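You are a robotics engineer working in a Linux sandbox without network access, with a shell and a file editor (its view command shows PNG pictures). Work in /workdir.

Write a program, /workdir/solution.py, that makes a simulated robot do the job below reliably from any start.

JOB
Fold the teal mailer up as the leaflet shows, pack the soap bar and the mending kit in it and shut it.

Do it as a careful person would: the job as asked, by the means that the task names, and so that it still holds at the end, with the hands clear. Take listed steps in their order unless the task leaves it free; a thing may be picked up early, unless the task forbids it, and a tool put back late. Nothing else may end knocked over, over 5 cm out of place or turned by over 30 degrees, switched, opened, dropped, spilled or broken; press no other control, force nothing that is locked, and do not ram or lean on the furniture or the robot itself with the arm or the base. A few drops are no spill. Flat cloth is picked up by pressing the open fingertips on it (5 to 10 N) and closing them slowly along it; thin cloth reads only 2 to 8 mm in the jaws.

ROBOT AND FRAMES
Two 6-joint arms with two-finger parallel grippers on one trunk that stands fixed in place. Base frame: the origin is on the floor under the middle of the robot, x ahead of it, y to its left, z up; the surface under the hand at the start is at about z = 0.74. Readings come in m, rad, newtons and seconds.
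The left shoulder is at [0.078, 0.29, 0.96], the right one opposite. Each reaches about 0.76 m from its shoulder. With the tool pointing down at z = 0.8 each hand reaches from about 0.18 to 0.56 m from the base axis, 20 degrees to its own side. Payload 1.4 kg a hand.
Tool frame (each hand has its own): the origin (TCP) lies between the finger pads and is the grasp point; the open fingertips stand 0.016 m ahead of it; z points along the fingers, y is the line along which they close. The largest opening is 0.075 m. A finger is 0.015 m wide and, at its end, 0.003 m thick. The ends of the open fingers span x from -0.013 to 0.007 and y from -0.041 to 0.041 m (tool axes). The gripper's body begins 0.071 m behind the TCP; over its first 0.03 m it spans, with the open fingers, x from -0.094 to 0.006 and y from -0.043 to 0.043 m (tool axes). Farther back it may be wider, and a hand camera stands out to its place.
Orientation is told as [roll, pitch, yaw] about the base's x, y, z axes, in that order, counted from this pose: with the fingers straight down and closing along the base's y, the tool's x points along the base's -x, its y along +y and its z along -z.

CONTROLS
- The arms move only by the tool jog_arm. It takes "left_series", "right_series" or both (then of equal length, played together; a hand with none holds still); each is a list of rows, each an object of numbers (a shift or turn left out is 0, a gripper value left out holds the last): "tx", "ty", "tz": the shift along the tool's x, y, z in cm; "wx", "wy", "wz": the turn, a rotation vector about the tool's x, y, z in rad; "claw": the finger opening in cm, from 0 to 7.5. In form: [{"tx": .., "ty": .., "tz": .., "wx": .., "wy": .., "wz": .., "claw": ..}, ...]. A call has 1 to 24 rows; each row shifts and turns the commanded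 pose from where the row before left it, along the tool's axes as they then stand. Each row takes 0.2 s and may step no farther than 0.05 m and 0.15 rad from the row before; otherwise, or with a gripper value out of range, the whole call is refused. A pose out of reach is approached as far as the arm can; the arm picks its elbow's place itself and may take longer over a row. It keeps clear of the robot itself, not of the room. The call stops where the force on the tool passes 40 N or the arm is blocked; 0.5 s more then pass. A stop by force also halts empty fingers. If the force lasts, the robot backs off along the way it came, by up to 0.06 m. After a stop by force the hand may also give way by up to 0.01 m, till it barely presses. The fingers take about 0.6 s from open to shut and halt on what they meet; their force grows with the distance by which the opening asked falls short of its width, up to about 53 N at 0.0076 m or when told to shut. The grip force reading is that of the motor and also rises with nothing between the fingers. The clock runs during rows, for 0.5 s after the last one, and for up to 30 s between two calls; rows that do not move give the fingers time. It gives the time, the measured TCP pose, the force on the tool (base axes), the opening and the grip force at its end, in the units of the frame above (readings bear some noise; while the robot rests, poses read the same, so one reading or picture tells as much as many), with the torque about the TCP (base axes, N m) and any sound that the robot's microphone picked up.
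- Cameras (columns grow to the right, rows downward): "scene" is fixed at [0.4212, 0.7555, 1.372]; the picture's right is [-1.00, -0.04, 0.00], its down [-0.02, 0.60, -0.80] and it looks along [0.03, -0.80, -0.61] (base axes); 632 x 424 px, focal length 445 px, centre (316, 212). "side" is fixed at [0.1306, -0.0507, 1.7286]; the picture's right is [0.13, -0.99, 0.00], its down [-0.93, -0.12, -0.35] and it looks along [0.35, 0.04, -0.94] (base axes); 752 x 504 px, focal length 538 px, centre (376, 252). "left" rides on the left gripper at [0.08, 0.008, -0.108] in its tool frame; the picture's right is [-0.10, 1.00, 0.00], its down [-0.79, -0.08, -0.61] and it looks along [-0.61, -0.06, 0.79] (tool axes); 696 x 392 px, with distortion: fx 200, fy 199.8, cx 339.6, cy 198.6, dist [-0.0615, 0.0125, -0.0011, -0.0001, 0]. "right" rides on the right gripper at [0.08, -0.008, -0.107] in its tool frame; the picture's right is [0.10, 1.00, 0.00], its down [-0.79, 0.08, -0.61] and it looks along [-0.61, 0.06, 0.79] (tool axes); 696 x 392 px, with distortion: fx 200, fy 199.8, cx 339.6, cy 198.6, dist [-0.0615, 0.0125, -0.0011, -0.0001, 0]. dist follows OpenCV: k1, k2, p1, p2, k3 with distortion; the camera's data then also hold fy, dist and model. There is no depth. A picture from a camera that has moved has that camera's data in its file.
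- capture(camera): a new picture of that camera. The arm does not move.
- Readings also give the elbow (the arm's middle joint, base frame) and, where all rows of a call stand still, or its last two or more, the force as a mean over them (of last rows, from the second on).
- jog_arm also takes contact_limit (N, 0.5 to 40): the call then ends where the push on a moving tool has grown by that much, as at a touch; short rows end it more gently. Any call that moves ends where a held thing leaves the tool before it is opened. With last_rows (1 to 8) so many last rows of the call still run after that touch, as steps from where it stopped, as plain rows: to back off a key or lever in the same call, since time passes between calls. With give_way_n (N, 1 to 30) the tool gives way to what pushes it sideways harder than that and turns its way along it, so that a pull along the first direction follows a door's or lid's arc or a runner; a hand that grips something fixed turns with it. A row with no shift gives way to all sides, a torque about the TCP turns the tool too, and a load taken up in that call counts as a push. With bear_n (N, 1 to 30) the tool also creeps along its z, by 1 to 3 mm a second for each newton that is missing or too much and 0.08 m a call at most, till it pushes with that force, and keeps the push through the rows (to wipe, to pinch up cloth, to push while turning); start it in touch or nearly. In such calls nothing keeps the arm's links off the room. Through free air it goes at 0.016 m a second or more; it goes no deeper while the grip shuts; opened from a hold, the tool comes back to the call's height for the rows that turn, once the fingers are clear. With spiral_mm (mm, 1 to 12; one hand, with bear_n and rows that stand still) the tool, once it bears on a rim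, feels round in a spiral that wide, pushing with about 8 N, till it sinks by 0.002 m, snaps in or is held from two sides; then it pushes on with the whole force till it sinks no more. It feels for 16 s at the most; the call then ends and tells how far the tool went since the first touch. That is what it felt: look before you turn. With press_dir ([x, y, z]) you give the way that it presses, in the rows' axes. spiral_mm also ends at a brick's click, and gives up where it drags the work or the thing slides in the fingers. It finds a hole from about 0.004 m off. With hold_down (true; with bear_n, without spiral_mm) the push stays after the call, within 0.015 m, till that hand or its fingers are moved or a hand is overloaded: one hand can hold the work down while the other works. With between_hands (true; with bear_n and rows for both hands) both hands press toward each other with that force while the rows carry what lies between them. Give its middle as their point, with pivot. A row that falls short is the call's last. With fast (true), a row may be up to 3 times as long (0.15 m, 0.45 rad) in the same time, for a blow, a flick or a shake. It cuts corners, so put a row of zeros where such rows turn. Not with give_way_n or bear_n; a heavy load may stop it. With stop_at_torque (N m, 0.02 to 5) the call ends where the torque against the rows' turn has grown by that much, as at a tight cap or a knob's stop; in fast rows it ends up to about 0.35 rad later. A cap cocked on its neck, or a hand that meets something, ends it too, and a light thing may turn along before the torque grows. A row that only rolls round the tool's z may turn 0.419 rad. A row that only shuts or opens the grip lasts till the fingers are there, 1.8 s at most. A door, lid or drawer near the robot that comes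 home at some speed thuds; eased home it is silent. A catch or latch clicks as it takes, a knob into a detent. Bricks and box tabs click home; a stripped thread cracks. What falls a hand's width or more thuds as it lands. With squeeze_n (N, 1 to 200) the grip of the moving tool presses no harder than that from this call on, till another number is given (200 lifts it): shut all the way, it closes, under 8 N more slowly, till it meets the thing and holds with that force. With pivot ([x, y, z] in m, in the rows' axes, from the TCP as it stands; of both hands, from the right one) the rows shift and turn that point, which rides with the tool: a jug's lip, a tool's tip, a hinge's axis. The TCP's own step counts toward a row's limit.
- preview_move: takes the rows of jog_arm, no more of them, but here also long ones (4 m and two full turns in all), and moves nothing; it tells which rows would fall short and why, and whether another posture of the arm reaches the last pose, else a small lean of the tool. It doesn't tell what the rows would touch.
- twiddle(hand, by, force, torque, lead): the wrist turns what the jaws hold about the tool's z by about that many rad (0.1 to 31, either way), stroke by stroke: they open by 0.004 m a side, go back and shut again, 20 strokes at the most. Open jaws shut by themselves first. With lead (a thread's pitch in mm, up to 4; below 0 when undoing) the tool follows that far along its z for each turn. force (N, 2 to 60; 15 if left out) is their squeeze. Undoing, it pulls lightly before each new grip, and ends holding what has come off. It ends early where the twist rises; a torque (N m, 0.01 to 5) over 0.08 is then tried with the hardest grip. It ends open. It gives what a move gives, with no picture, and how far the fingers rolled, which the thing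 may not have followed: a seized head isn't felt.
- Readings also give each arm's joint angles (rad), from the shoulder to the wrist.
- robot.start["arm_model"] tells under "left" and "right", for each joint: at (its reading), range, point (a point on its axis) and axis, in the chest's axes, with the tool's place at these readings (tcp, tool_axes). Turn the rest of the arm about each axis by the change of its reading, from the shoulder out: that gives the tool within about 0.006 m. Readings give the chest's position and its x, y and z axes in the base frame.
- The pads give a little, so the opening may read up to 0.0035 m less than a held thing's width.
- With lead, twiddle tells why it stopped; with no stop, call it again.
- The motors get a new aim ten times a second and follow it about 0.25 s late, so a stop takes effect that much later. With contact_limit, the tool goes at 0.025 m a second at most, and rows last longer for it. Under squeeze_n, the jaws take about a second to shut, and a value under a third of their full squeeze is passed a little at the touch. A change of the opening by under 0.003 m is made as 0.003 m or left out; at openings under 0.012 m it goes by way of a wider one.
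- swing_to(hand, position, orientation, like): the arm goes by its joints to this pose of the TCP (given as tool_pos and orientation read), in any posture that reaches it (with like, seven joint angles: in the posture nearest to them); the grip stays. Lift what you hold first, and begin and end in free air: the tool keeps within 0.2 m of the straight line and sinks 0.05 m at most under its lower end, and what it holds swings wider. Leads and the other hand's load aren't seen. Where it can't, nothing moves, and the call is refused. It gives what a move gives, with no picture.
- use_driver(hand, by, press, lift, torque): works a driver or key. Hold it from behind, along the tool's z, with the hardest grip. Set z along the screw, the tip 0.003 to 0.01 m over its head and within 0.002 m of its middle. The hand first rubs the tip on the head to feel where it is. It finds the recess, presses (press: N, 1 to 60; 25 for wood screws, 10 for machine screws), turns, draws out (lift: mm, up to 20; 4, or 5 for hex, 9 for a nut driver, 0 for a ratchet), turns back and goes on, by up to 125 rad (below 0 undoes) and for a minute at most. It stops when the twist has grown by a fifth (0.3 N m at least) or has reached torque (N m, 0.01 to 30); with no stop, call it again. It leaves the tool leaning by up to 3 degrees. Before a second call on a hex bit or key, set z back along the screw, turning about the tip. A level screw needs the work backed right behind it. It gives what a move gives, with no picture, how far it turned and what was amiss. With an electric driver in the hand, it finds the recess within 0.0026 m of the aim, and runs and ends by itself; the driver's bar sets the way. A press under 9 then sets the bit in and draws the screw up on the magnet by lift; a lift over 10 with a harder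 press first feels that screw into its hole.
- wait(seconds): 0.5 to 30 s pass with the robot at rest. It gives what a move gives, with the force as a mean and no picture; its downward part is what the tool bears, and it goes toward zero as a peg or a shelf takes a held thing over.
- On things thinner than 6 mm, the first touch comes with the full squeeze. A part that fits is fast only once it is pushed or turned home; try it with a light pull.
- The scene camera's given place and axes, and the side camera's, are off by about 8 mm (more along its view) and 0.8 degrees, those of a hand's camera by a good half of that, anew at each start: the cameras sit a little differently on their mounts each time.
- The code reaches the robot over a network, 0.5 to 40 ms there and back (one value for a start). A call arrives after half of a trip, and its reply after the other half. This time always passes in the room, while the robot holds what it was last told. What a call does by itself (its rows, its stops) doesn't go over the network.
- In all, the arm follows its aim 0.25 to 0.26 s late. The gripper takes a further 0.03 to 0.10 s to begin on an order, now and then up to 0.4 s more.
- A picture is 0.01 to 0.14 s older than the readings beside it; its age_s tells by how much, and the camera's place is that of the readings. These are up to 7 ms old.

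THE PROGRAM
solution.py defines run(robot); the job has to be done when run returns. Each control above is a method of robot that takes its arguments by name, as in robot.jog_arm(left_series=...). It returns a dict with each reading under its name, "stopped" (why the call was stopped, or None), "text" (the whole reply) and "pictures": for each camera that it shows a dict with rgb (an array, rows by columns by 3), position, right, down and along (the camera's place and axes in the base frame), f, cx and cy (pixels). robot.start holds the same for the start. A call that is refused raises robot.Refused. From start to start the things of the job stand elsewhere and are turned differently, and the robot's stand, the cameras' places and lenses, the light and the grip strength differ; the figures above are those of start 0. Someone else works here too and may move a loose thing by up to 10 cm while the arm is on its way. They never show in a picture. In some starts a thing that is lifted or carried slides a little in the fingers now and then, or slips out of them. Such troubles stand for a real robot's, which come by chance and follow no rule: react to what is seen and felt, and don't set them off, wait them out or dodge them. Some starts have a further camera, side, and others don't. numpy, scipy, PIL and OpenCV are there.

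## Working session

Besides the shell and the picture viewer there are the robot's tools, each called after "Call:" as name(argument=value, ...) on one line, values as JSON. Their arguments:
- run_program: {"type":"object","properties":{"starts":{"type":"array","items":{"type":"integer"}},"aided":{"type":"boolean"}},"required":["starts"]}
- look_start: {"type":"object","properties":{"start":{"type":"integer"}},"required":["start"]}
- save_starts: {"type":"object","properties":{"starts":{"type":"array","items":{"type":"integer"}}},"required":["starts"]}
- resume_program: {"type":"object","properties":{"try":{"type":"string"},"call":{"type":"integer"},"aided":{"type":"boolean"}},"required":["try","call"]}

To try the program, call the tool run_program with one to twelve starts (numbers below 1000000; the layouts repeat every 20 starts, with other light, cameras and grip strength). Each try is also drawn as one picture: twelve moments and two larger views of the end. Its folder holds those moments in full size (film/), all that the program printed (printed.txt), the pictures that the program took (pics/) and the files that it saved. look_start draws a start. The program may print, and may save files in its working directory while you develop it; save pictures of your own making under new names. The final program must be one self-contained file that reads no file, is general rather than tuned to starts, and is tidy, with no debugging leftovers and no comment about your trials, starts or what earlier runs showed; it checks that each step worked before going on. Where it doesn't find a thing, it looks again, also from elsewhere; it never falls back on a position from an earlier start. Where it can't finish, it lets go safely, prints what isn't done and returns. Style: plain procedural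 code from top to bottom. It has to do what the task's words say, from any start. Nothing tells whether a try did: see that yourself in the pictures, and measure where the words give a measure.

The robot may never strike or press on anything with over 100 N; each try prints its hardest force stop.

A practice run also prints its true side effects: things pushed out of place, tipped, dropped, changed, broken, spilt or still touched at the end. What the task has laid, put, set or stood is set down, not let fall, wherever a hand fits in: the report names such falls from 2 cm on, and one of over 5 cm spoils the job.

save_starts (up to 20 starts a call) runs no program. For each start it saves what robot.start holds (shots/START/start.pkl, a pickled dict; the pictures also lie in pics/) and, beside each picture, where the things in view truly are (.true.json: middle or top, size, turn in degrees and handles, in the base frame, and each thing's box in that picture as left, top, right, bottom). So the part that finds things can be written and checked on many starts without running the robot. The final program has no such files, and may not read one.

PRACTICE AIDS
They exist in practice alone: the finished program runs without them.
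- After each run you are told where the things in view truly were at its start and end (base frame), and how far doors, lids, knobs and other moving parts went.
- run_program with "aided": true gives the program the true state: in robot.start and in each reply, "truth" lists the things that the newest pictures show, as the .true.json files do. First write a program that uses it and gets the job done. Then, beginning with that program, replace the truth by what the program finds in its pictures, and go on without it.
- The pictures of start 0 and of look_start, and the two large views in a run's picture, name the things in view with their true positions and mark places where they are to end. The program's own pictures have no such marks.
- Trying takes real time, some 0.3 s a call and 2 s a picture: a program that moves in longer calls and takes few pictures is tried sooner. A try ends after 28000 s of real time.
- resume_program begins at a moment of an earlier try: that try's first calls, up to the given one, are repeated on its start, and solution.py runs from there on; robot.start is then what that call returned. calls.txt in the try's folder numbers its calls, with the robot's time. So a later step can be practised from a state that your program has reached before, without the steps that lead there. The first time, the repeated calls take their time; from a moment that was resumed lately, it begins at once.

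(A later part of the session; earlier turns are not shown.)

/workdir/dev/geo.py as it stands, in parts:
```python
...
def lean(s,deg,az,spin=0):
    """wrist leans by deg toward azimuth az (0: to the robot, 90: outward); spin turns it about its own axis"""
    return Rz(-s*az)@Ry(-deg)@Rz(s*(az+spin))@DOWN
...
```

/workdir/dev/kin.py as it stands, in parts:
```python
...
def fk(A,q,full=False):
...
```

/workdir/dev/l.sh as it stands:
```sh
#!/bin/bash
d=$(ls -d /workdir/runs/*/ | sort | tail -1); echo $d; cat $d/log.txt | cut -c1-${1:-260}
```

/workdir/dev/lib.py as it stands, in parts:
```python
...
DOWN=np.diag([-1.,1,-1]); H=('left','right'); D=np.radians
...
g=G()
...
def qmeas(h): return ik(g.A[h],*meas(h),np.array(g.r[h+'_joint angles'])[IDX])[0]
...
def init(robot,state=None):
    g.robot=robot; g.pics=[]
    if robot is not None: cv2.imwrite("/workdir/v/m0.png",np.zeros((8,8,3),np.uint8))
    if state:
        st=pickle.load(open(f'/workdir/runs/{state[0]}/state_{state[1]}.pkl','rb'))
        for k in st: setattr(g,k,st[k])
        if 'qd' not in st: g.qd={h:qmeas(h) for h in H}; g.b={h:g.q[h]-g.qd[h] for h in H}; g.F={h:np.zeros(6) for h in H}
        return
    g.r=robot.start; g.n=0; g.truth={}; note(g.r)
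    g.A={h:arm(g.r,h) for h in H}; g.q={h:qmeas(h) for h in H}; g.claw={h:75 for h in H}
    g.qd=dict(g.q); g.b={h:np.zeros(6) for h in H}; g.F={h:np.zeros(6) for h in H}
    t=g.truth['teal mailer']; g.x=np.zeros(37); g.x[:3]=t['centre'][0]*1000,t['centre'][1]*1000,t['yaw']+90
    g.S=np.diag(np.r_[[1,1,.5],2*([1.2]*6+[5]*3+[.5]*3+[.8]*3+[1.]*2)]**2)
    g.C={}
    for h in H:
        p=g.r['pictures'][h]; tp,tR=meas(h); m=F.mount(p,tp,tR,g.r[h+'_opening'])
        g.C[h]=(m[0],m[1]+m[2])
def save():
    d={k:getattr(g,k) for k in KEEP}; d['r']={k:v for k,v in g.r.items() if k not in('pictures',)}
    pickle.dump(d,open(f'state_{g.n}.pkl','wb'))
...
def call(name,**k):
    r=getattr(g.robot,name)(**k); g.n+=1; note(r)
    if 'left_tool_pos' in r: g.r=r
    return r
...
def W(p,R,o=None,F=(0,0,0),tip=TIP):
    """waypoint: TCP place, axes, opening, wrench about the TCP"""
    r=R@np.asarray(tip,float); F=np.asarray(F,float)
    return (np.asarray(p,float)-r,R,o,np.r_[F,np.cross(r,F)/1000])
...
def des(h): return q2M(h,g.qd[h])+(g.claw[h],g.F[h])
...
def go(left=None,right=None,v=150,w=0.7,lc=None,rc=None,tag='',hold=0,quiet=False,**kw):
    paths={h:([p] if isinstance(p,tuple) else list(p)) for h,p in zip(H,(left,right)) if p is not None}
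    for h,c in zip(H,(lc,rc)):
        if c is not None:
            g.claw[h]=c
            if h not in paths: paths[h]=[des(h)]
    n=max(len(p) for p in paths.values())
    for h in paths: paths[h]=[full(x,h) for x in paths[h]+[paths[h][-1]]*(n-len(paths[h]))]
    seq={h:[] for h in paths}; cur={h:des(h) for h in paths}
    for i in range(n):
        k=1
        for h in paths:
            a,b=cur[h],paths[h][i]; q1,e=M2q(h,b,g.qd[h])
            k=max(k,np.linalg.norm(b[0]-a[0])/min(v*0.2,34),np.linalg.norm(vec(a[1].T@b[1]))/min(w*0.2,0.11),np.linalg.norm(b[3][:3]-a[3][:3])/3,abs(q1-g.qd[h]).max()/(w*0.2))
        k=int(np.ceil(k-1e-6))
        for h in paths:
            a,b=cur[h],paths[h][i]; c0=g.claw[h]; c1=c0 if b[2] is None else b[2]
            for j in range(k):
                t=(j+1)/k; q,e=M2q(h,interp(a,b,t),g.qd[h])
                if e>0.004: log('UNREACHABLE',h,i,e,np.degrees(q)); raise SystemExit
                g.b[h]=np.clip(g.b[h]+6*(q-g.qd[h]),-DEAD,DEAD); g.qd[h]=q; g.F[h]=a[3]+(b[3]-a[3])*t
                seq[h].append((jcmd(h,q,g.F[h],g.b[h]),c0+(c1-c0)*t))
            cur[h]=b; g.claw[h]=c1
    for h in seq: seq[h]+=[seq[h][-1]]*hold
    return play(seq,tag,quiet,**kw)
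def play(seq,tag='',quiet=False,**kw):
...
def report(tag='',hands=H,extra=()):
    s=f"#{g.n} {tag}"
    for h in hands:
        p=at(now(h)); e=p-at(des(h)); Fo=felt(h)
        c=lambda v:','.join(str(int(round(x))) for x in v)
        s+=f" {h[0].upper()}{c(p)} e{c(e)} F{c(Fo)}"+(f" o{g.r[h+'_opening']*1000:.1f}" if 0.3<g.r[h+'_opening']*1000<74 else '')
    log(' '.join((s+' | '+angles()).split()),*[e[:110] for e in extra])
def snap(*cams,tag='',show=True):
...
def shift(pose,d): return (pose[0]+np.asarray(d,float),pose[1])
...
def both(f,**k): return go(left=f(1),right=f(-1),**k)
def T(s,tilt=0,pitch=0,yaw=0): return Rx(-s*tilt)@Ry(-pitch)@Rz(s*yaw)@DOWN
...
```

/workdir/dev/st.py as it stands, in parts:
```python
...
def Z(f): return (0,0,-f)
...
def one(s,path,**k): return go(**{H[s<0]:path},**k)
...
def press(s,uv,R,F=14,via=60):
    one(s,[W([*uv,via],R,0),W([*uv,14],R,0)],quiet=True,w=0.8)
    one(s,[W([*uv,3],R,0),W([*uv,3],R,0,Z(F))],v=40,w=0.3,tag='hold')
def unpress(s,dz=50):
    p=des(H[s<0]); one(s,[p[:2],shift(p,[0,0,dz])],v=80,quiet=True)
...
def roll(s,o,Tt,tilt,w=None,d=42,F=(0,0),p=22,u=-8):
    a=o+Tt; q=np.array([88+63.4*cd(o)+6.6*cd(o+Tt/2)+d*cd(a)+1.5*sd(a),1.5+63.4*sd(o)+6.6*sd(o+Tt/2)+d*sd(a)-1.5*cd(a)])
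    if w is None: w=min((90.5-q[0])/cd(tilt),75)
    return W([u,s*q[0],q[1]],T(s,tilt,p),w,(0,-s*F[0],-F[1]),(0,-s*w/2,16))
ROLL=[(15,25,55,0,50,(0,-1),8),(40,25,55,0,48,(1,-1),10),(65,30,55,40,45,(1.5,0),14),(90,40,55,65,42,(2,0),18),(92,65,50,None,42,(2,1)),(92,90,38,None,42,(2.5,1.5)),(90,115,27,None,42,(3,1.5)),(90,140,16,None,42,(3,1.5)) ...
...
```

View /workdir/v/m0.png

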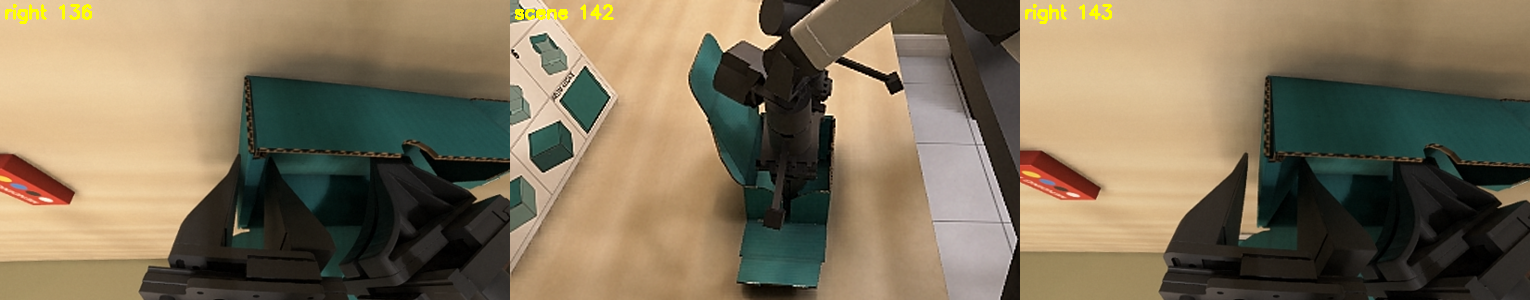

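```bash
cd /workdir; cat > solution.py <<'E'
import sys; sys.path.insert(0,'/workdir/dev')
from st import *
def run(robot):
    init(robot,('059_start0',133)); s=-1
    one(s,roll(s,*ROLL[-2]),v=50,w=0.4,tag='r')
    one(s,roll(s,90,176,3,None,42,(2,-1)),v=50,w=0.4,tag='r')
    p=des(H[s<0])
    for q in(25,35,45,200):
        one(s,(p[0],p[1],0,p[3]),hold=6,tag=f'shut{q}',squeeze_n=q); log(g.r['right_grip_force'])
    one(s,des('right')[:2]+(40,),hold=3,tag='open'); snap('scene','right')
E
```

```text
(no output)
```

Call:
resume_program(try="059_start0", call=133, aided=true)

```text
start 0: the program ran to its end; ended at 257 s after 9 calls; force stops 0; side effects: mailer is still touched; mailer right inner is still touched; picture: runs/061_start0/film.png
truly, at the start (base frame, m): teal mailer middle [0.369, -0.019, 0.741], turned -100.0 degrees; soap bar middle [0.449, 0.33, 0.749], turned 41.0 degrees; teal mailer inside top [0.373, -0.02, 0.743], turned -100.0 degrees; mending kit middle [0.491, -0.334, 0.749], turned -180.0 degrees; teal mailer right outer wall middle [0.347, -0.137, 0.741], turned to -0.0 degrees (shut 90.0, open 0.0); teal mailer right front ear middle [0.266, -0.111, 0.741], turned to -0.0 degrees (shut 90.0, open 0.0); teal mailer right wall top middle [0.341, -0.171, 0.741], turned to 0.0 degrees (shut 90.0, open 0.0); teal mailer right inner wall middle [0.335, -0.205, 0.741], turned to 0.0 degrees (shut 90.0, open 0.0); teal mailer left front ear middle [0.306, 0.103, 0.741], turned to -0.0 degrees (shut 90.0, open 0.0); teal mailer right back ear middle [0.432, -0.141, 0.741], turned to 0.0 degrees (shut 90.0, open 0.0); teal mailer front wall middle [0.285, -0.004, 0.741], turned to 0.0 degrees (shut 90.0, open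 0.0); teal mailer left wall top middle [0.397, 0.133, 0.741], turned to 0.0 degrees (shut 90.0, open 0.0); teal mailer left outer wall middle [0.391, 0.099, 0.741], turned to -0.0 degrees (shut 90.0, open 0.0); teal mailer left inner wall middle [0.403, 0.167, 0.741], turned to 0.0 degrees (shut 90.0, open 0.0); teal mailer back wall middle [0.453, -0.035, 0.741], turned to -0.0 degrees (shut 90.0, open 0.0); teal mailer right lid wing middle [0.518, -0.148, 0.741], turned to 0.0 degrees (shut 90.0, open 0.0)
truly, at the end (base frame, m): teal mailer middle [0.441, -0.004, 0.741], turned -94.0 degrees; soap bar middle [0.449, 0.33, 0.749], turned 41.0 degrees; teal mailer inside top [0.445, -0.004, 0.743], turned -94.0 degrees; mending kit middle [0.491, -0.334, 0.749], turned -180.0 degrees; teal mailer right outer wall middle [0.436, -0.093, 0.773], turned to 88.7 degrees (shut 90.0, open 0.0); teal mailer right inner wall middle [0.437, -0.07, 0.778], turned to 54.2 degrees (shut 90.0, open 0.0); teal mailer right front ear middle [0.404, -0.087, 0.773], turned to 89.3 degrees (shut 90.0, open 0.0); teal mailer right wall top middle [0.436, -0.09, 0.804], turned to 95.4 degrees (shut 90.0, open 0.0); teal mailer right back ear middle [0.467, -0.091, 0.773], turned to 89.3 degrees (shut 90.0, open 0.0); teal mailer left back ear middle [0.478, 0.078, 0.773], turned to 92.7 degrees (shut 90.0, open 0.0); teal mailer left front ear middle [0.415, 0.084, 0.773], turned to 86.2 degrees (shut 90.0, open 0.0); teal mailer front wall middle [0.386, 0.0, 0.773], turned to 87.0 degrees (shut 90.0, open 0.0); teal mailer back wall middle [0.497, -0.007, 0.773], turned to 87.6 degrees (shut 90.0, open 0.0); teal mailer left outer wall middle [0.449, 0.116, 0.742], turned to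 0.2 degrees (shut 90.0, open 0.0); teal mailer left wall top middle [0.451, 0.151, 0.742], turned to 11.9 degrees (shut 90.0, open 0.0); teal mailer right lid wing middle [0.513, -0.109, 0.852], turned to -1.4 degrees (shut 90.0, open 0.0)
truly, parts that move: teal mailer right outer wall turns from 90 (shut) to 0 (open) degrees: -0 at the start, -0 to 90.4 on the way, 88.7 at the end; teal mailer right front ear turns from 90 (shut) to 0 (open) degrees: -0 at the start, -0 to 90 on the way, 89.3 at the end; teal mailer right wall top turns from 90 (shut) to 0 (open) degrees: 0 at the start, 0 to 99.4 on the way, 95.4 at the end; teal mailer right inner wall turns from 90 (shut) to 0 (open) degrees: 0 at the start, 0 to 64.1 on the way, 54.2 at the end; teal mailer left front ear turns from 90 (shut) to 0 (open) degrees: -0 at the start, -0 to 86.2 on the way, 86.2 at the end; teal mailer right back ear turns from 90 (shut) to 0 (open) degrees: 0 at the start, 0 to 90 on the way, 89.3 at the end; teal mailer front wall turns from 90 (shut) to 0 (open) degrees: 0 at the start, 0 to 87 on the way, 87 at the end; teal mailer left wall top turns from 90 (shut) to 0 (open) degrees: 0 at the start, 0 to 11.9 on the way, 11.9 at the end
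```

```bash
cd /workdir; dev/l.sh 230
```

```text
/workdir/runs/061_start0/
#134 r R-9,-73,32 e-1,5,6 F1,3,-3 o24.6 | F=87 B=88 Lt=12 Lfe=86 Lbe=93 Ro=90 Rt=99 Ri=55 Rfe=90 Rbe=90 Rw=-1 B+lid~66 | b 0,0,1 y-1 t0
#135 r R-9,-76,32 e-1,8,9 F2,2,-3 o20.0 | F=87 B=88 Lt=12 Lfe=86 Lbe=93 Ro=90 Rt=99 Ri=61 Rfe=90 Rbe=90 Rw=-1 B+lid~66 | b 0,0,1 y-1 t0
#136 shut25 R-8,-76,32 e0,8,9 F2,2,-3 o20.0 | F=87 B=88 Lt=12 Lfe=86 Lbe=93 Ro=90 Rt=99 Ri=61 Rfe=90 Rbe=90 Rw=-1 B+lid~66 | b 0,0,1 y-1 t0
26.9
#137 shut35 R-8,-76,32 e0,8,9 F2,2,-4 o19.8 | F=87 B=88 Lt=12 Lfe=86 Lbe=93 Ro=90 Rt=98 Ri=62 Rfe=90 Rbe=90 Rw=-1 B+lid~66 | b 0,0,1 y-1 t0
30.3
#138 shut45 R-8,-76,32 e0,8,9 F2,2,-4 o19.3 | F=87 B=88 Lt=12 Lfe=86 Lbe=93 Ro=89 Rt=98 Ri=62 Rfe=89 Rbe=89 Rw=-1 B+lid~66 | b 0,0,1 y-1 t0
40.5
#139 shut200 R-8,-76,32 e0,7,9 F2,2,-4 o18.9 | F=87 B=88 Lt=12 Lfe=86 Lbe=93 Ro=89 Rt=97 Ri=64 Rfe=89 Rbe=89 Rw=-1 B+lid~66 | b 0,0,1 y-1 t0
53.0
#140 open R-7,-77,28 e1,7,5 F1,0,-2 o39.8 | F=87 B=88 Lt=12 Lfe=86 Lbe=93 Ro=89 Rt=95 Ri=54 Rfe=89 Rbe=89 Rw=-1 B+lid~66 | b 0,0,1 y-1 t0
#142 snap scene right  F=87 B=88 Lt=12 Lfe=86 Lbe=93 Ro=89 Rt=95 Ri=54 Rfe=89 Rbe=89 Rw=-1 B+lid~66 | b 0,0,1 y-1 t0
```

```bash
cd /workdir; cat > solution.py <<'E'
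import sys; sys.path.insert(0,'/workdir/dev')
from st import *
def run(robot):
    init(robot,('059_start0',133)); s=-1
    Q=lambda z,o,t,f=0:W([0,s*90,z],T(s,t,22),o,(0,s*f,0),(0,s*o/2,16))
    one(s,[Q(25,36,8),Q(11,38,3)],v=30,w=0.3,tag='deep',squeeze_n=200); snap('right')
    for o in(30,24,18,12,0):
        one(s,Q(11,max(o,9),2)[:2]+(o,),hold=3,tag=f'o{o}'); log(g.r['right_grip_force'])
    snap('right')
    one(s,des('right')[:2]+(40,),hold=3,tag='open'); snap('scene','right')
E
```

```text
(no output)
```

Call:
resume_program(try="059_start0", call=133, aided=true)

```text
start 0: the program ran to its end; ended at 257 s after 12 calls; force stops 0; side effects: mailer is still touched; picture: runs/062_start0/film.png
truly, at the start (base frame, m): teal mailer middle [0.369, -0.019, 0.741], turned -100.0 degrees; soap bar middle [0.449, 0.33, 0.749], turned 41.0 degrees; teal mailer inside top [0.373, -0.02, 0.743], turned -100.0 degrees; mending kit middle [0.491, -0.334, 0.749], turned -180.0 degrees; teal mailer right outer wall middle [0.347, -0.137, 0.741], turned to -0.0 degrees (shut 90.0, open 0.0); teal mailer right front ear middle [0.266, -0.111, 0.741], turned to -0.0 degrees (shut 90.0, open 0.0); teal mailer right wall top middle [0.341, -0.171, 0.741], turned to 0.0 degrees (shut 90.0, open 0.0); teal mailer right inner wall middle [0.335, -0.205, 0.741], turned to 0.0 degrees (shut 90.0, open 0.0); teal mailer left front ear middle [0.306, 0.103, 0.741], turned to -0.0 degrees (shut 90.0, open 0.0); teal mailer right back ear middle [0.432, -0.141, 0.741], turned to 0.0 degrees (shut 90.0, open 0.0); teal mailer front wall middle [0.285, -0.004, 0.741], turned to 0.0 degrees (shut 90.0, open 0.0); teal mailer left wall top middle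 [0.397, 0.133, 0.741], turned to 0.0 degrees (shut 90.0, open 0.0); teal mailer left outer wall middle [0.391, 0.099, 0.741], turned to -0.0 degrees (shut 90.0, open 0.0); teal mailer left inner wall middle [0.403, 0.167, 0.741], turned to 0.0 degrees (shut 90.0, open 0.0); teal mailer back wall middle [0.453, -0.035, 0.741], turned to -0.0 degrees (shut 90.0, open 0.0); teal mailer right lid wing middle [0.518, -0.148, 0.741], turned to 0.0 degrees (shut 90.0, open 0.0)
truly, at the end (base frame, m): teal mailer middle [0.441, -0.004, 0.741], turned -94.0 degrees; soap bar middle [0.449, 0.33, 0.749], turned 41.0 degrees; teal mailer inside top [0.445, -0.005, 0.743], turned -94.0 degrees; mending kit middle [0.491, -0.334, 0.749], turned -180.0 degrees; teal mailer right outer wall middle [0.436, -0.093, 0.773], turned to 89.6 degrees (shut 90.0, open 0.0); teal mailer right inner wall middle [0.436, -0.086, 0.775], turned to 97.7 degrees (shut 90.0, open 0.0); teal mailer right front ear middle [0.405, -0.087, 0.772], turned to 89.5 degrees (shut 90.0, open 0.0); teal mailer right wall top middle [0.436, -0.089, 0.805], turned to 81.5 degrees (shut 90.0, open 0.0); teal mailer right back ear middle [0.467, -0.091, 0.773], turned to 89.5 degrees (shut 90.0, open 0.0); teal mailer left front ear middle [0.415, 0.084, 0.772], turned to 86.2 degrees (shut 90.0, open 0.0); teal mailer left back ear middle [0.478, 0.077, 0.773], turned to 92.7 degrees (shut 90.0, open 0.0); teal mailer front wall middle [0.386, -0.001, 0.773], turned to 87.8 degrees (shut 90.0, open 0.0); teal mailer back wall middle [0.497, -0.008, 0.773], turned to 87.8 degrees (shut 90.0, open 0.0); teal mailer left outer wall middle [0.449, 0.115, 0.742], turned to 0.1 degrees (shut 90.0, open 0.0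); teal mailer left wall top middle [0.451, 0.15, 0.742], turned to 11.9 degrees (shut 90.0, open 0.0); teal mailer right lid wing middle [0.513, -0.109, 0.852], turned to -1.4 degrees (shut 90.0, open 0.0)
truly, parts that move: teal mailer right outer wall turns from 90 (shut) to 0 (open) degrees: -0 at the start, -0 to 90.4 on the way, 89.6 at the end; teal mailer right front ear turns from 90 (shut) to 0 (open) degrees: -0 at the start, -0 to 90 on the way, 89.5 at the end; teal mailer right wall top turns from 90 (shut) to 0 (open) degrees: 0 at the start, 0 to 99.4 on the way, 81.5 at the end; teal mailer right inner wall turns from 90 (shut) to 0 (open) degrees: 0 at the start, 0 to 99.1 on the way, 97.7 at the end; teal mailer left front ear turns from 90 (shut) to 0 (open) degrees: -0 at the start, -0 to 86.2 on the way, 86.2 at the end; teal mailer right back ear turns from 90 (shut) to 0 (open) degrees: 0 at the start, 0 to 90 on the way, 89.5 at the end; teal mailer front wall turns from 90 (shut) to 0 (open) degrees: 0 at the start, 0 to 87.8 on the way, 87.8 at the end; teal mailer left wall top turns from 90 (shut) to 0 (open) degrees: 0 at the start, 0 to 11.9 on the way, 11.9 at the end
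```

```bash
cd /workdir; dev/l.sh 230
```

```text
/workdir/runs/062_start0/
#134 deep R0,-68,18 e0,3,6 F1,0,-3 o38.0 | F=87 B=88 Lt=12 Lfe=86 Lbe=93 Ro=90 Rt=99 Ri=49 Rfe=90 Rbe=90 Rw=-1 B+lid~66 | b 0,0,1 y-1 t0
#135 snap right  F=87 B=88 Lt=12 Lfe=86 Lbe=93 Ro=90 Rt=99 Ri=49 Rfe=90 Rbe=90 Rw=-1 B+lid~66 | b 0,0,1 y-1 t0
#136 o30 R2,-74,15 e2,1,4 F0,0,-1 o31.1 | F=87 B=88 Lt=12 Lfe=86 Lbe=93 Ro=90 Rt=99 Ri=59 Rfe=90 Rbe=90 Rw=-1 B+lid~66 | b 0,0,1 y-1 t0
0.5
#137 o24 R2,-76,16 e2,2,5 F0,0,-1 o25.8 | F=87 B=88 Lt=12 Lfe=86 Lbe=93 Ro=89 Rt=98 Ri=63 Rfe=89 Rbe=89 Rw=-1 B+lid~66 | b 0,0,1 y-1 t0
8.6
#138 o18 R1,-82,16 e1,-1,5 F0,0,-1 o17.7 | F=87 B=87 Lt=12 Lfe=86 Lbe=93 Ro=90 Rt=80 Ri=99 Rfe=89 Rbe=90 Rw=-1 B+lid~66 | b 0,0,1 y-1 t0 heard: click, click stopped in row 3 (right hand): the held thing left the tool; the commande
#139 o18 R1,-82,16 e1,-1,5 F0,0,-1 o17.7 | F=88 B=88 Lt=12 Lfe=86 Lbe=93 Ro=90 Rt=80 Ri=99 Rfe=90 Rbe=90 Rw=-1 B+lid~66 | b 0,0,1 y-1 t0
0.0
#140 o12 R2,-83,15 e2,1,4 F0,0,-1 o12.0 | F=88 B=88 Lt=12 Lfe=86 Lbe=93 Ro=90 Rt=80 Ri=99 Rfe=90 Rbe=90 Rw=-1 B+lid~66 | b 0,0,1 y-1 t0
0.4
#141 o0 R2,-84,15 e2,2,4 F0,0,-1 o8.7 | F=88 B=88 Lt=12 Lfe=86 Lbe=93 Ro=90 Rt=81 Ri=99 Rfe=90 Rbe=90 Rw=-1 B+lid~66 | b 0,0,2 y-1 t0
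52.8
#142 snap right  F=88 B=88 Lt=12 Lfe=86 Lbe=93 Ro=90 Rt=81 Ri=99 Rfe=90 Rbe=90 Rw=-1 B+lid~66 | b 0,0,2 y-1 t0
#143 open R-1,-85,13 e0,1,2 F0,0,-1 o39.8 | F=88 B=88 Lt=12 Lfe=86 Lbe=93 Ro=90 Rt=82 Ri=98 Rfe=90 Rbe=90 Rw=-1 B+lid~66 | b 0,0,1 y-1 t0
#145 snap scene right  F=88 B=88 Lt=12 Lfe=86 Lbe=93 Ro=90 Rt=82 Ri=98 Rfe=90 Rbe=90 Rw=-1 B+lid~66 | b 0,0,1 y-1 t0
```

```bash
cd /workdir; cat >> dev/st.py <<'E'
def side(s):
    R=T(s,55,8)
    one(s,[W([-8,s*230,80],R,0),W([-8,s*238,20],R,0)],quiet=True)
    one(s,[W([-8,s*232,6],R,0),W([-8,s*208,6],R,0)],v=40,w=0.3,tag='under')
    for i in(0,4): one(s,[roll(s,*r) for r in ROLL[i:i+4]],v=50,w=0.4,tag=f'r{i}')
    Q=lambda z,o,t,f=0:W([0,s*90,z],T(s,t,22),o,(0,s*f,0),(0,s*o/2,16))
    one(s,[Q(25,36,8),Q(9,38,3)],v=30,w=0.3,tag='deep')
    one(s,[Q(9,o,2) for o in(30,24,18,12)]+[Q(9,9,2)[:2]+(0,)],v=15,hold=3,tag='pinch')
    one(s,des(H[s<0])[:2]+(30,),hold=3,tag='open'); one(s,shift(des(H[s<0]),[0,0,90]),quiet=True)
E
cat > solution.py <<'E'
import sys; sys.path.insert(0,'/workdir/dev')
from st import *
def run(robot):
    init(robot,('062_start0',145)); one(-1,shift(des('right'),[0,0,90]),quiet=True); unpress(1,90)
    go(left=W([-8,190,110],T(1,45,8),0),right=W([0,-80,100],lean(-1,25,90,-60),0),quiet=True)
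    press(-1,(0,-38),lean(-1,25,90,-90),20,90); side(1); snap('scene'); unpress(-1,90)
    both(lambda s:W([-30,s*170,130],T(s,20,10),75),quiet=True); snap('scene','side','left','right')
E
```

```text
(no output)
```

Call:
resume_program(try="062_start0", call=145, aided=true)

```text
start 0: the program ran to its end; ended at 295 s after 20 calls; force stops 0; side effects: none; picture: runs/063_start0/film.png
truly, at the start (base frame, m): teal mailer middle [0.369, -0.019, 0.741], turned -100.0 degrees; soap bar middle [0.449, 0.33, 0.749], turned 41.0 degrees; teal mailer inside top [0.373, -0.02, 0.743], turned -100.0 degrees; mending kit middle [0.491, -0.334, 0.749], turned -180.0 degrees; teal mailer right outer wall middle [0.347, -0.137, 0.741], turned to -0.0 degrees (shut 90.0, open 0.0); teal mailer right front ear middle [0.266, -0.111, 0.741], turned to -0.0 degrees (shut 90.0, open 0.0); teal mailer right wall top middle [0.341, -0.171, 0.741], turned to 0.0 degrees (shut 90.0, open 0.0); teal mailer right inner wall middle [0.335, -0.205, 0.741], turned to 0.0 degrees (shut 90.0, open 0.0); teal mailer left front ear middle [0.306, 0.103, 0.741], turned to -0.0 degrees (shut 90.0, open 0.0); teal mailer right back ear middle [0.432, -0.141, 0.741], turned to 0.0 degrees (shut 90.0, open 0.0); teal mailer front wall middle [0.285, -0.004, 0.741], turned to 0.0 degrees (shut 90.0, open 0.0); teal mailer left wall top middle [0.397, 0.133, 0.741], turned to 0.0 degrees (shut 90.0, open 0.0); teal mailer left outer wall middle [0.391, 0.099, 0.741], turned to -0.0 degrees (shut 90.0, open 0.0); teal mailer left inner wall middle [0.403, 0.167, 0.741], turned to 0.0 degrees (shut 90.0, open 0.0); teal mailer back wall middle [0.453, -0.035, 0.741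], turned to -0.0 degrees (shut 90.0, open 0.0); teal mailer right lid wing middle [0.518, -0.148, 0.741], turned to 0.0 degrees (shut 90.0, open 0.0)
truly, at the end (base frame, m): teal mailer middle [0.441, -0.004, 0.741], turned -94.0 degrees; soap bar middle [0.449, 0.33, 0.749], turned 41.0 degrees; teal mailer inside top [0.445, -0.005, 0.743], turned -94.0 degrees; mending kit middle [0.491, -0.334, 0.749], turned -180.0 degrees; teal mailer right wall top middle [0.436, -0.089, 0.805], turned to 81.6 degrees (shut 90.0, open 0.0); teal mailer right lid wing middle [0.513, -0.109, 0.853], turned to -1.4 degrees (shut 90.0, open 0.0); teal mailer left lid wing middle [0.519, 0.09, 0.855], turned to 16.2 degrees (shut 90.0, open 0.0); teal mailer right front ear middle [0.405, -0.087, 0.772], turned to 89.5 degrees (shut 90.0, open 0.0); teal mailer right outer wall middle [0.436, -0.093, 0.773], turned to 89.6 degrees (shut 90.0, open 0.0); teal mailer right inner wall middle [0.436, -0.086, 0.775], turned to 97.7 degrees (shut 90.0, open 0.0); teal mailer right back ear middle [0.467, -0.091, 0.772], turned to 89.5 degrees (shut 90.0, open 0.0); teal mailer left front ear middle [0.416, 0.084, 0.772], turned to 86.2 degrees (shut 90.0, open 0.0); teal mailer left inner wall middle [0.453, 0.183, 0.753], turned to 6.8 degrees (shut 90.0, open 0.0); teal mailer left back ear middle [0.478, 0.077, 0.772], turned to 92.7 degrees (shut 90.0, open 0.0); teal mailer left wall top middle [0.451, 0.15, 0.742], turned to 11.9 degrees (shut 90.0, open 0.0); teal mailer tuck flap middle [0.551, -0.011, 0.926], turned to -0.9 degrees (shut 90.0, open 0.0)
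truly, parts that move: teal mailer right outer wall turns from 90 (shut) to 0 (open) degrees: -0 at the start, -0 to 90.4 on the way, 89.6 at the end; teal mailer right front ear turns from 90 (shut) to 0 (open) degrees: -0 at the start, -0 to 90 on the way, 89.5 at the end; teal mailer right wall top turns from 90 (shut) to 0 (open) degrees: 0 at the start, 0 to 99.4 on the way, 81.6 at the end; teal mailer right inner wall turns from 90 (shut) to 0 (open) degrees: 0 at the start, 0 to 99.1 on the way, 97.7 at the end; teal mailer left front ear turns from 90 (shut) to 0 (open) degrees: -0 at the start, -0 to 86.2 on the way, 86.2 at the end; teal mailer right back ear turns from 90 (shut) to 0 (open) degrees: 0 at the start, 0 to 90 on the way, 89.5 at the end; teal mailer front wall turns from 90 (shut) to 0 (open) degrees: 0 at the start, 0 to 88.1 on the way, 88.1 at the end; teal mailer left wall top turns from 90 (shut) to 0 (open) degrees: 0 at the start, 0 to 11.9 on the way, 11.9 at the end
```

```bash
cd /workdir; dev/l.sh 230
```

```text
/workdir/runs/063_start0/
#150 hold R-7,-42,0 e-7,-4,-3 F0,0,-18 | F=88 B=88 lid=-22 Lfe=86 Lbe=93 Lw=16 Ro=90 Rt=82 Ri=98 Rfe=90 Rbe=90 Rw=-1 B+lid~66 | b 0,0,1 y-1 t0
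#152 under L34,177,68 e42,-31,62 F-13,11,-11 | F=88 B=88 Lt=12 Li=7 Lbe=93 Lw=16 Ro=90 Rt=82 Ri=98 Rfe=90 Rbe=90 B+lid~66 | b 0,0,1 y-1 t0
#153 r0 L16,55,160 e24,-23,82 F-4,3,-17 o65.1 | F=88 B=88 lid=-22 Lbe=93 Lw=16 Ro=90 Rt=82 Ri=98 Rfe=90 Rbe=90 Rw=-1 B+lid~66 | b 0,0,1 y-1 t0
#154 r4 L25,34,114 e33,-38,83 F8,-7,-22 o38.0 | F=88 B=88 lid=-22 Lfe=86 Lbe=93 Lw=16 Ro=90 Rt=82 Ri=98 Rfe=90 Rbe=90 B+lid~66 | b 0,0,1 y-1 t0
#155 deep L41,44,94 e40,-27,84 F9,-3,-25 o38.0 | F=88 B=88 lid=-22 Lfe=86 Lbe=93 Lw=16 Ro=90 Rt=82 Ri=98 Rfe=90 Rbe=90 B+lid~66 | b 0,0,1 y-1 t0
#156 pinch L40,58,88 e40,-28,79 F8,-2,-23 | F=88 B=88 lid=-22 Lfe=86 Lbe=93 Lw=16 Ro=90 Rt=82 Ri=98 Rfe=90 Rbe=90 B+lid~66 | b 0,0,1 y-1 t0
#157 open L40,58,89 e40,-27,79 F8,-3,-24 o29.9 | F=88 B=88 lid=-22 Lfe=86 Lbe=93 Lw=16 Ro=90 Rt=82 Ri=98 Rfe=90 Rbe=90 B+lid~66 | b 0,0,1 y-1 t0
#159 snap scene  F=88 B=88 lid=-22 Lbe=93 Lw=16 Ro=90 Rt=82 Ri=98 Rfe=90 Rbe=90 Rw=-1 B+lid~66 | b 0,0,1 y-1 t0
#165 snap scene side left right  Lt=12 Li=7 Lfe=86 Lbe=93 Lw=16 Ro=90 Rt=82 Ri=98 Rfe=90 Rbe=90 Rw=-1 F~88 B~88 B+lid~66 | b 0,0,1 y-1 t0
```

View /workdir/v/m0.png

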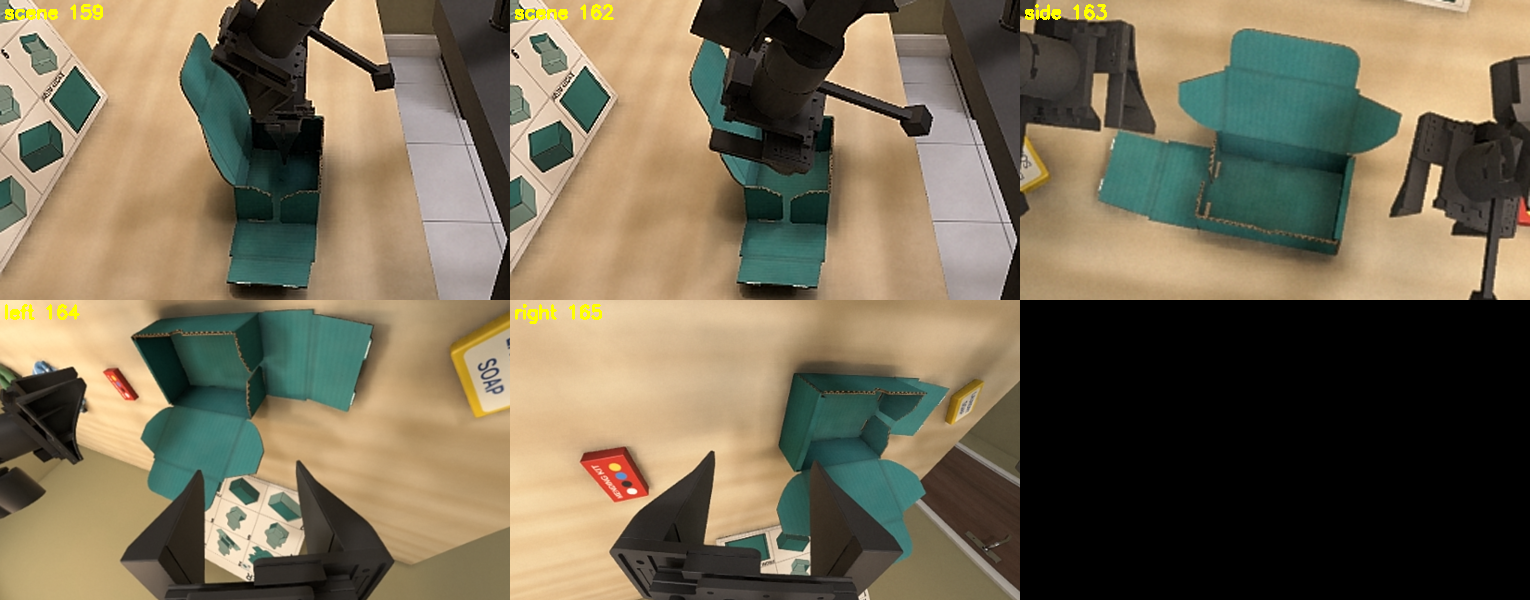

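```bash
cd /workdir; python - <<'E'
s=open('dev/lib.py').read()
old=s[s.index("            for h in seq:\n                g.q[h]=qmeas(h)"):s.index("            N=N-k+3")]
new='''            for h in H:
                if h not in seq: seq[h]=[(g.q[h],g.claw[h])]*N
                g.q[h]=qmeas(h); q1,c=seq[h][k]
                seq[h]=[(g.q[h]+(q1-g.q[h])*t/5,c) for t in(1,2,3,4)]+seq[h][k:]
'''
s=s.replace(old,new).replace("N=N-k+3","N=N-k+4")
s+='''
def resync(h):
    p,R=fk(g.A[h],g.q[h]); q7=list(map(float,np.insert(g.q[h],2,0)))
    t=g.r['time']; r=call('swing_to',hand=h,position=list(map(float,p)),orientation=list(map(float,Rot.from_matrix(R@DOWN.T).as_euler('xyz'))),like=q7)
    report(f'swing {r["time"]-t:.1f}s',[h],[l for l in r['text'].split('\\n') if not l.startswith(('time','left_','right_','chest','left joints','right joints','stops so'))]); save()
'''
open('dev/lib.py','w').write(s)
E
cat > solution.py <<'E'
import sys; sys.path.insert(0,'/workdir/dev')
from st import *
def run(robot):
    init(robot,('062_start0',145)); g.q['left']=qmeas('left'); g.F['left']*=0; one(-1,shift(des('right'),[0,0,90]),quiet=True); unpress(1,90)
    go(left=W([-8,190,110],T(1,45,8),0),right=W([0,-80,100],lean(-1,25,90,-60),0),hold=2,tag='free')
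    resync('left'); resync('right')
    press(-1,(0,-38),lean(-1,25,90,-90),20,90); side(1); snap('scene'); unpress(-1,90)
    both(lambda s:W([-30,s*170,130],T(s,20,10),75),tag='free'); resync('left'); resync('right'); snap('scene','side','left','right')
E
```

```text
(no output)
```

Call:
resume_program(try="062_start0", call=145, aided=true)

```text
start 0: the program ran to its end; ended at 297 s after 24 calls; force stops 0; side effects: none; picture: runs/064_start0/film.png
truly, at the start (base frame, m): teal mailer middle [0.369, -0.019, 0.741], turned -100.0 degrees; soap bar middle [0.449, 0.33, 0.749], turned 41.0 degrees; teal mailer inside top [0.373, -0.02, 0.743], turned -100.0 degrees; mending kit middle [0.491, -0.334, 0.749], turned -180.0 degrees; teal mailer right outer wall middle [0.347, -0.137, 0.741], turned to -0.0 degrees (shut 90.0, open 0.0); teal mailer right front ear middle [0.266, -0.111, 0.741], turned to -0.0 degrees (shut 90.0, open 0.0); teal mailer right wall top middle [0.341, -0.171, 0.741], turned to 0.0 degrees (shut 90.0, open 0.0); teal mailer right inner wall middle [0.335, -0.205, 0.741], turned to 0.0 degrees (shut 90.0, open 0.0); teal mailer left front ear middle [0.306, 0.103, 0.741], turned to -0.0 degrees (shut 90.0, open 0.0); teal mailer right back ear middle [0.432, -0.141, 0.741], turned to 0.0 degrees (shut 90.0, open 0.0); teal mailer front wall middle [0.285, -0.004, 0.741], turned to 0.0 degrees (shut 90.0, open 0.0); teal mailer left wall top middle [0.397, 0.133, 0.741], turned to 0.0 degrees (shut 90.0, open 0.0); teal mailer left outer wall middle [0.391, 0.099, 0.741], turned to -0.0 degrees (shut 90.0, open 0.0); teal mailer left inner wall middle [0.403, 0.167, 0.741], turned to 0.0 degrees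 (shut 90.0, open 0.0); teal mailer back wall middle [0.453, -0.035, 0.741], turned to -0.0 degrees (shut 90.0, open 0.0); teal mailer right lid wing middle [0.518, -0.148, 0.741], turned to 0.0 degrees (shut 90.0, open 0.0)
truly, at the end (base frame, m): teal mailer middle [0.442, -0.004, 0.741], turned -94.0 degrees; soap bar middle [0.448, 0.328, 0.749], turned 41.0 degrees; teal mailer inside top [0.446, -0.004, 0.743], turned -94.0 degrees; mending kit middle [0.491, -0.334, 0.749], turned -180.0 degrees; teal mailer right wall top middle [0.436, -0.089, 0.805], turned to 81.6 degrees (shut 90.0, open 0.0); teal mailer left wall top middle [0.447, 0.081, 0.805], turned to 79.0 degrees (shut 90.0, open 0.0); teal mailer left lid wing middle [0.52, 0.091, 0.855], turned to 14.9 degrees (shut 90.0, open 0.0); teal mailer right lid wing middle [0.513, -0.109, 0.852], turned to -1.4 degrees (shut 90.0, open 0.0); teal mailer right front ear middle [0.405, -0.087, 0.772], turned to 89.5 degrees (shut 90.0, open 0.0); teal mailer left front ear middle [0.416, 0.083, 0.772], turned to 89.5 degrees (shut 90.0, open 0.0); teal mailer right outer wall middle [0.436, -0.093, 0.773], turned to 89.6 degrees (shut 90.0, open 0.0); teal mailer left outer wall middle [0.447, 0.084, 0.773], turned to 89.6 degrees (shut 90.0, open 0.0); teal mailer right inner wall middle [0.437, -0.085, 0.775], turned to 97.7 degrees (shut 90.0, open 0.0); teal mailer left inner wall middle [0.447, 0.077, 0.775], turned to 100.3 degrees (shut 90.0, open 0.0); teal mailer right back ear middle [0.468, -0.091, 0.773], turned to 89.5 degrees (shut 90.0, open 0.0); teal mailer left back ear middle [0.478, 0.079, 0.773], turned to 89.5 degrees (shut 90.0, open 0.0)
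truly, parts that move: teal mailer right outer wall turns from 90 (shut) to 0 (open) degrees: -0 at the start, -0 to 89.6 on the way, 89.6 at the end; teal mailer right front ear turns from 90 (shut) to 0 (open) degrees: -0 at the start, -0 to 89.5 on the way, 89.5 at the end; teal mailer right wall top turns from 90 (shut) to 0 (open) degrees: 0 at the start, 0 to 81.6 on the way, 81.6 at the end; teal mailer right inner wall turns from 90 (shut) to 0 (open) degrees: 0 at the start, 0 to 97.7 on the way, 97.7 at the end; teal mailer left front ear turns from 90 (shut) to 0 (open) degrees: -0 at the start, -0 to 90 on the way, 89.5 at the end; teal mailer right back ear turns from 90 (shut) to 0 (open) degrees: 0 at the start, 0 to 89.5 on the way, 89.5 at the end; teal mailer front wall turns from 90 (shut) to 0 (open) degrees: 0 at the start, 0 to 88 on the way, 87.8 at the end; teal mailer left wall top turns from 90 (shut) to 0 (open) degrees: 0 at the start, 0 to 99.3 on the way, 79 at the end
```

```bash
cd /workdir; dev/l.sh 230
```

```text
/workdir/runs/064_start0/
#148 free L-11,191,106 e-3,1,-4 F0,0,2 R0,-80,99 e0,0,-1 F0,0,1 | F=88 B=88 lid=-22 Lt=12 Li=7 Lw=16 Ro=90 Rt=82 Ri=98 Rfe=90 Rbe=90 Rw=-1 B+lid~66 | b 0,0,1 y-1 t0
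#149 swing 0.8s L-11,190,107 e-3,0,-3 F0,0,0 | F=88 B=88 lid=-22 Lt=12 Li=7 Lw=16 Ro=90 Rt=82 Ri=98 Rfe=90 Rbe=90 Rw=-1 B+lid~66 | b 0,0,1 y-1 t0
#150 swing 0.7s R0,-80,99 e0,0,-1 F0,0,0 | F=88 B=88 lid=-22 Lt=12 Li=7 Lw=16 Ro=90 Rt=82 Ri=98 Rfe=90 Rbe=90 Rw=-1 B+lid~66 | b 0,0,1 y-1 t0
#152 hold R-6,-43,0 e-6,-5,-3 F0,0,-19 | F=88 B=88 lid=-22 Lt=12 Li=7 Lw=16 Ro=90 Rt=82 Ri=98 Rfe=90 Rbe=90 Rw=-1 B+lid~66 | b 0,0,1 y-1 t0
#154 under L-10,209,5 e-2,1,-1 F0,0,0 | F=88 B=88 lid=-22 Lt=12 Li=7 Ro=90 Rt=82 Ri=98 Rfe=90 Rbe=90 Rw=-1 B+lid~66 | b 0,0,1 y-1 t0
#155 r0 L-10,73,83 e-2,-5,5 F0,-1,-1 o64.9 | F=88 B=88 Lo=90 Lt=24 Li=14 Lfe=90 Lbe=93 Ro=90 Rt=82 Ri=98 Rfe=90 Rbe=90 | b 0,0,1 y-1 t0
#156 r4 L-7,69,38 e1,-3,7 F2,-4,-6 o37.5 | F=88 B=88 Lo=90 Lt=99 Li=32 Lfe=90 Lbe=92 Ro=90 Rt=82 Ri=98 Rfe=90 Rbe=90 | b 0,0,1 y-1 t0
#157 deep L2,69,16 e2,-2,6 F1,0,-2 o36.8 | F=88 B=88 Lo=90 Lt=99 Li=52 Lfe=90 Lbe=92 Ro=90 Rt=82 Ri=98 Rfe=90 Rbe=90 | b 0,0,1 y-1 t0
#158 pinch L4,85,15 e4,-1,6 F0,0,-2 o8.7 | F=88 B=88 Lo=90 Lt=73 Li=108 Lfe=90 Lbe=90 Ro=90 Rt=82 Ri=98 Rfe=90 Rbe=90 | b 1,0,1 y-1 t0
#159 open L3,85,14 e2,-1,5 F0,0,-2 o29.7 | F=88 B=88 Lo=90 Lt=78 Li=101 Lfe=90 Lbe=90 Ro=90 Rt=82 Ri=98 Rfe=90 Rbe=90 | b 1,0,1 y-1 t0
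#161 snap scene  F=88 B=88 Lo=90 Lt=79 Li=101 Lfe=90 Lw=15 Ro=90 Rt=82 Ri=98 Rfe=90 Rbe=90 B+lid~66 | b 1,0,1 y-1 t0
#163 free L-28,170,133 e2,0,3 F0,0,-1 R-32,-171,130 e-2,-1,0 F0,0,0 | Lo=90 Lt=79 Li=100 Lfe=90 Lbe=90 Lw=15 Ro=90 Rt=82 Ri=98 Rfe=90 Rbe=90 Rw=-1 F~88 B~88 B+lid~66 | b 1,0,1 y-1 t0
#164 swing 0.8s L-28,170,133 e2,0,3 F0,0,-1 | Lo=90 Lt=79 Li=100 Lfe=90 Lbe=90 Lw=15 Ro=90 Rt=82 Ri=98 Rfe=90 Rbe=90 Rw=-1 F~88 B~88 B+lid~66 | b 1,0,1 y-1 t0
#165 swing 0.8s R-32,-171,130 e-2,-1,0 F0,0,0 | Lo=90 Lt=79 Li=100 Lfe=90 Lbe=90 Lw=15 Ro=90 Rt=82 Ri=98 Rfe=90 Rbe=90 Rw=-1 F~88 B~88 B+lid~66 | b 1,0,1 y-1 t0
#169 snap scene side left right  Lo=90 Lt=79 Li=100 Lfe=90 Lbe=90 Lw=15 Ro=90 Rt=82 Ri=98 Rfe=90 Rbe=90 Rw=-1 F~88 B~88 B+lid~66 | b 1,0,1 y-1 t0
```

View /workdir/v/m0.png

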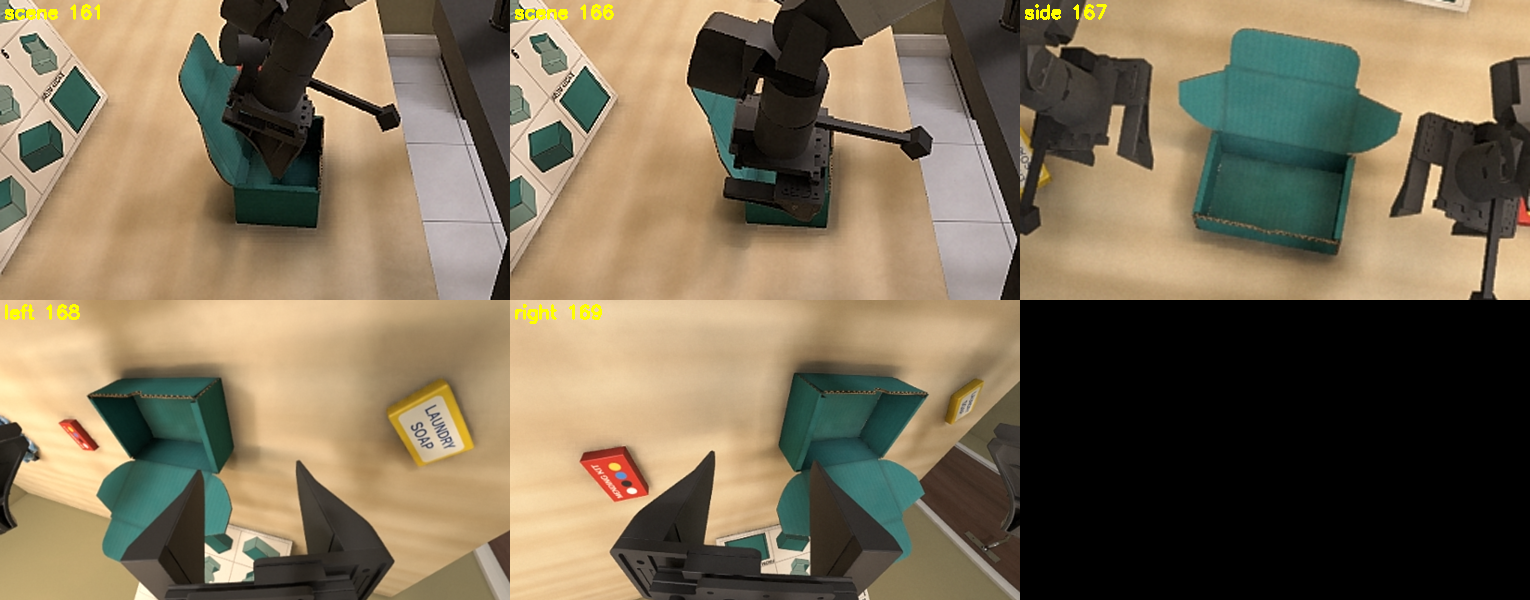

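```bash
cd /workdir; cat > solution.py <<'E'
import sys; sys.path.insert(0,'/workdir/dev')
from st import *
def run(robot):
    init(robot,('064_start0',169))
    Q=lambda s,z,f=0:W([0,s*83,z],T(s,20,15),40,Z(f),(-3,0,16))
    Q=lambda s,z,f=0:W([0,s*83,z],lean(s,20,90,-90),50,Z(f),(-3,0,16))
    both(lambda s:[W([0,s*130,110],lean(s,20,90,-60),50),Q(s,90)],quiet=True)
    both(lambda s:[Q(s,67),Q(s,67,4)],v=40,tag='touch'); snap('scene','left')
    for f in(8,14,20,26): both(lambda s:Q(s,67,f),hold=2,tag=f'f{f}')
    both(lambda s:[Q(s,67),Q(s,100)],tag='up'); snap('scene')
E
```

```text
(no output)
```

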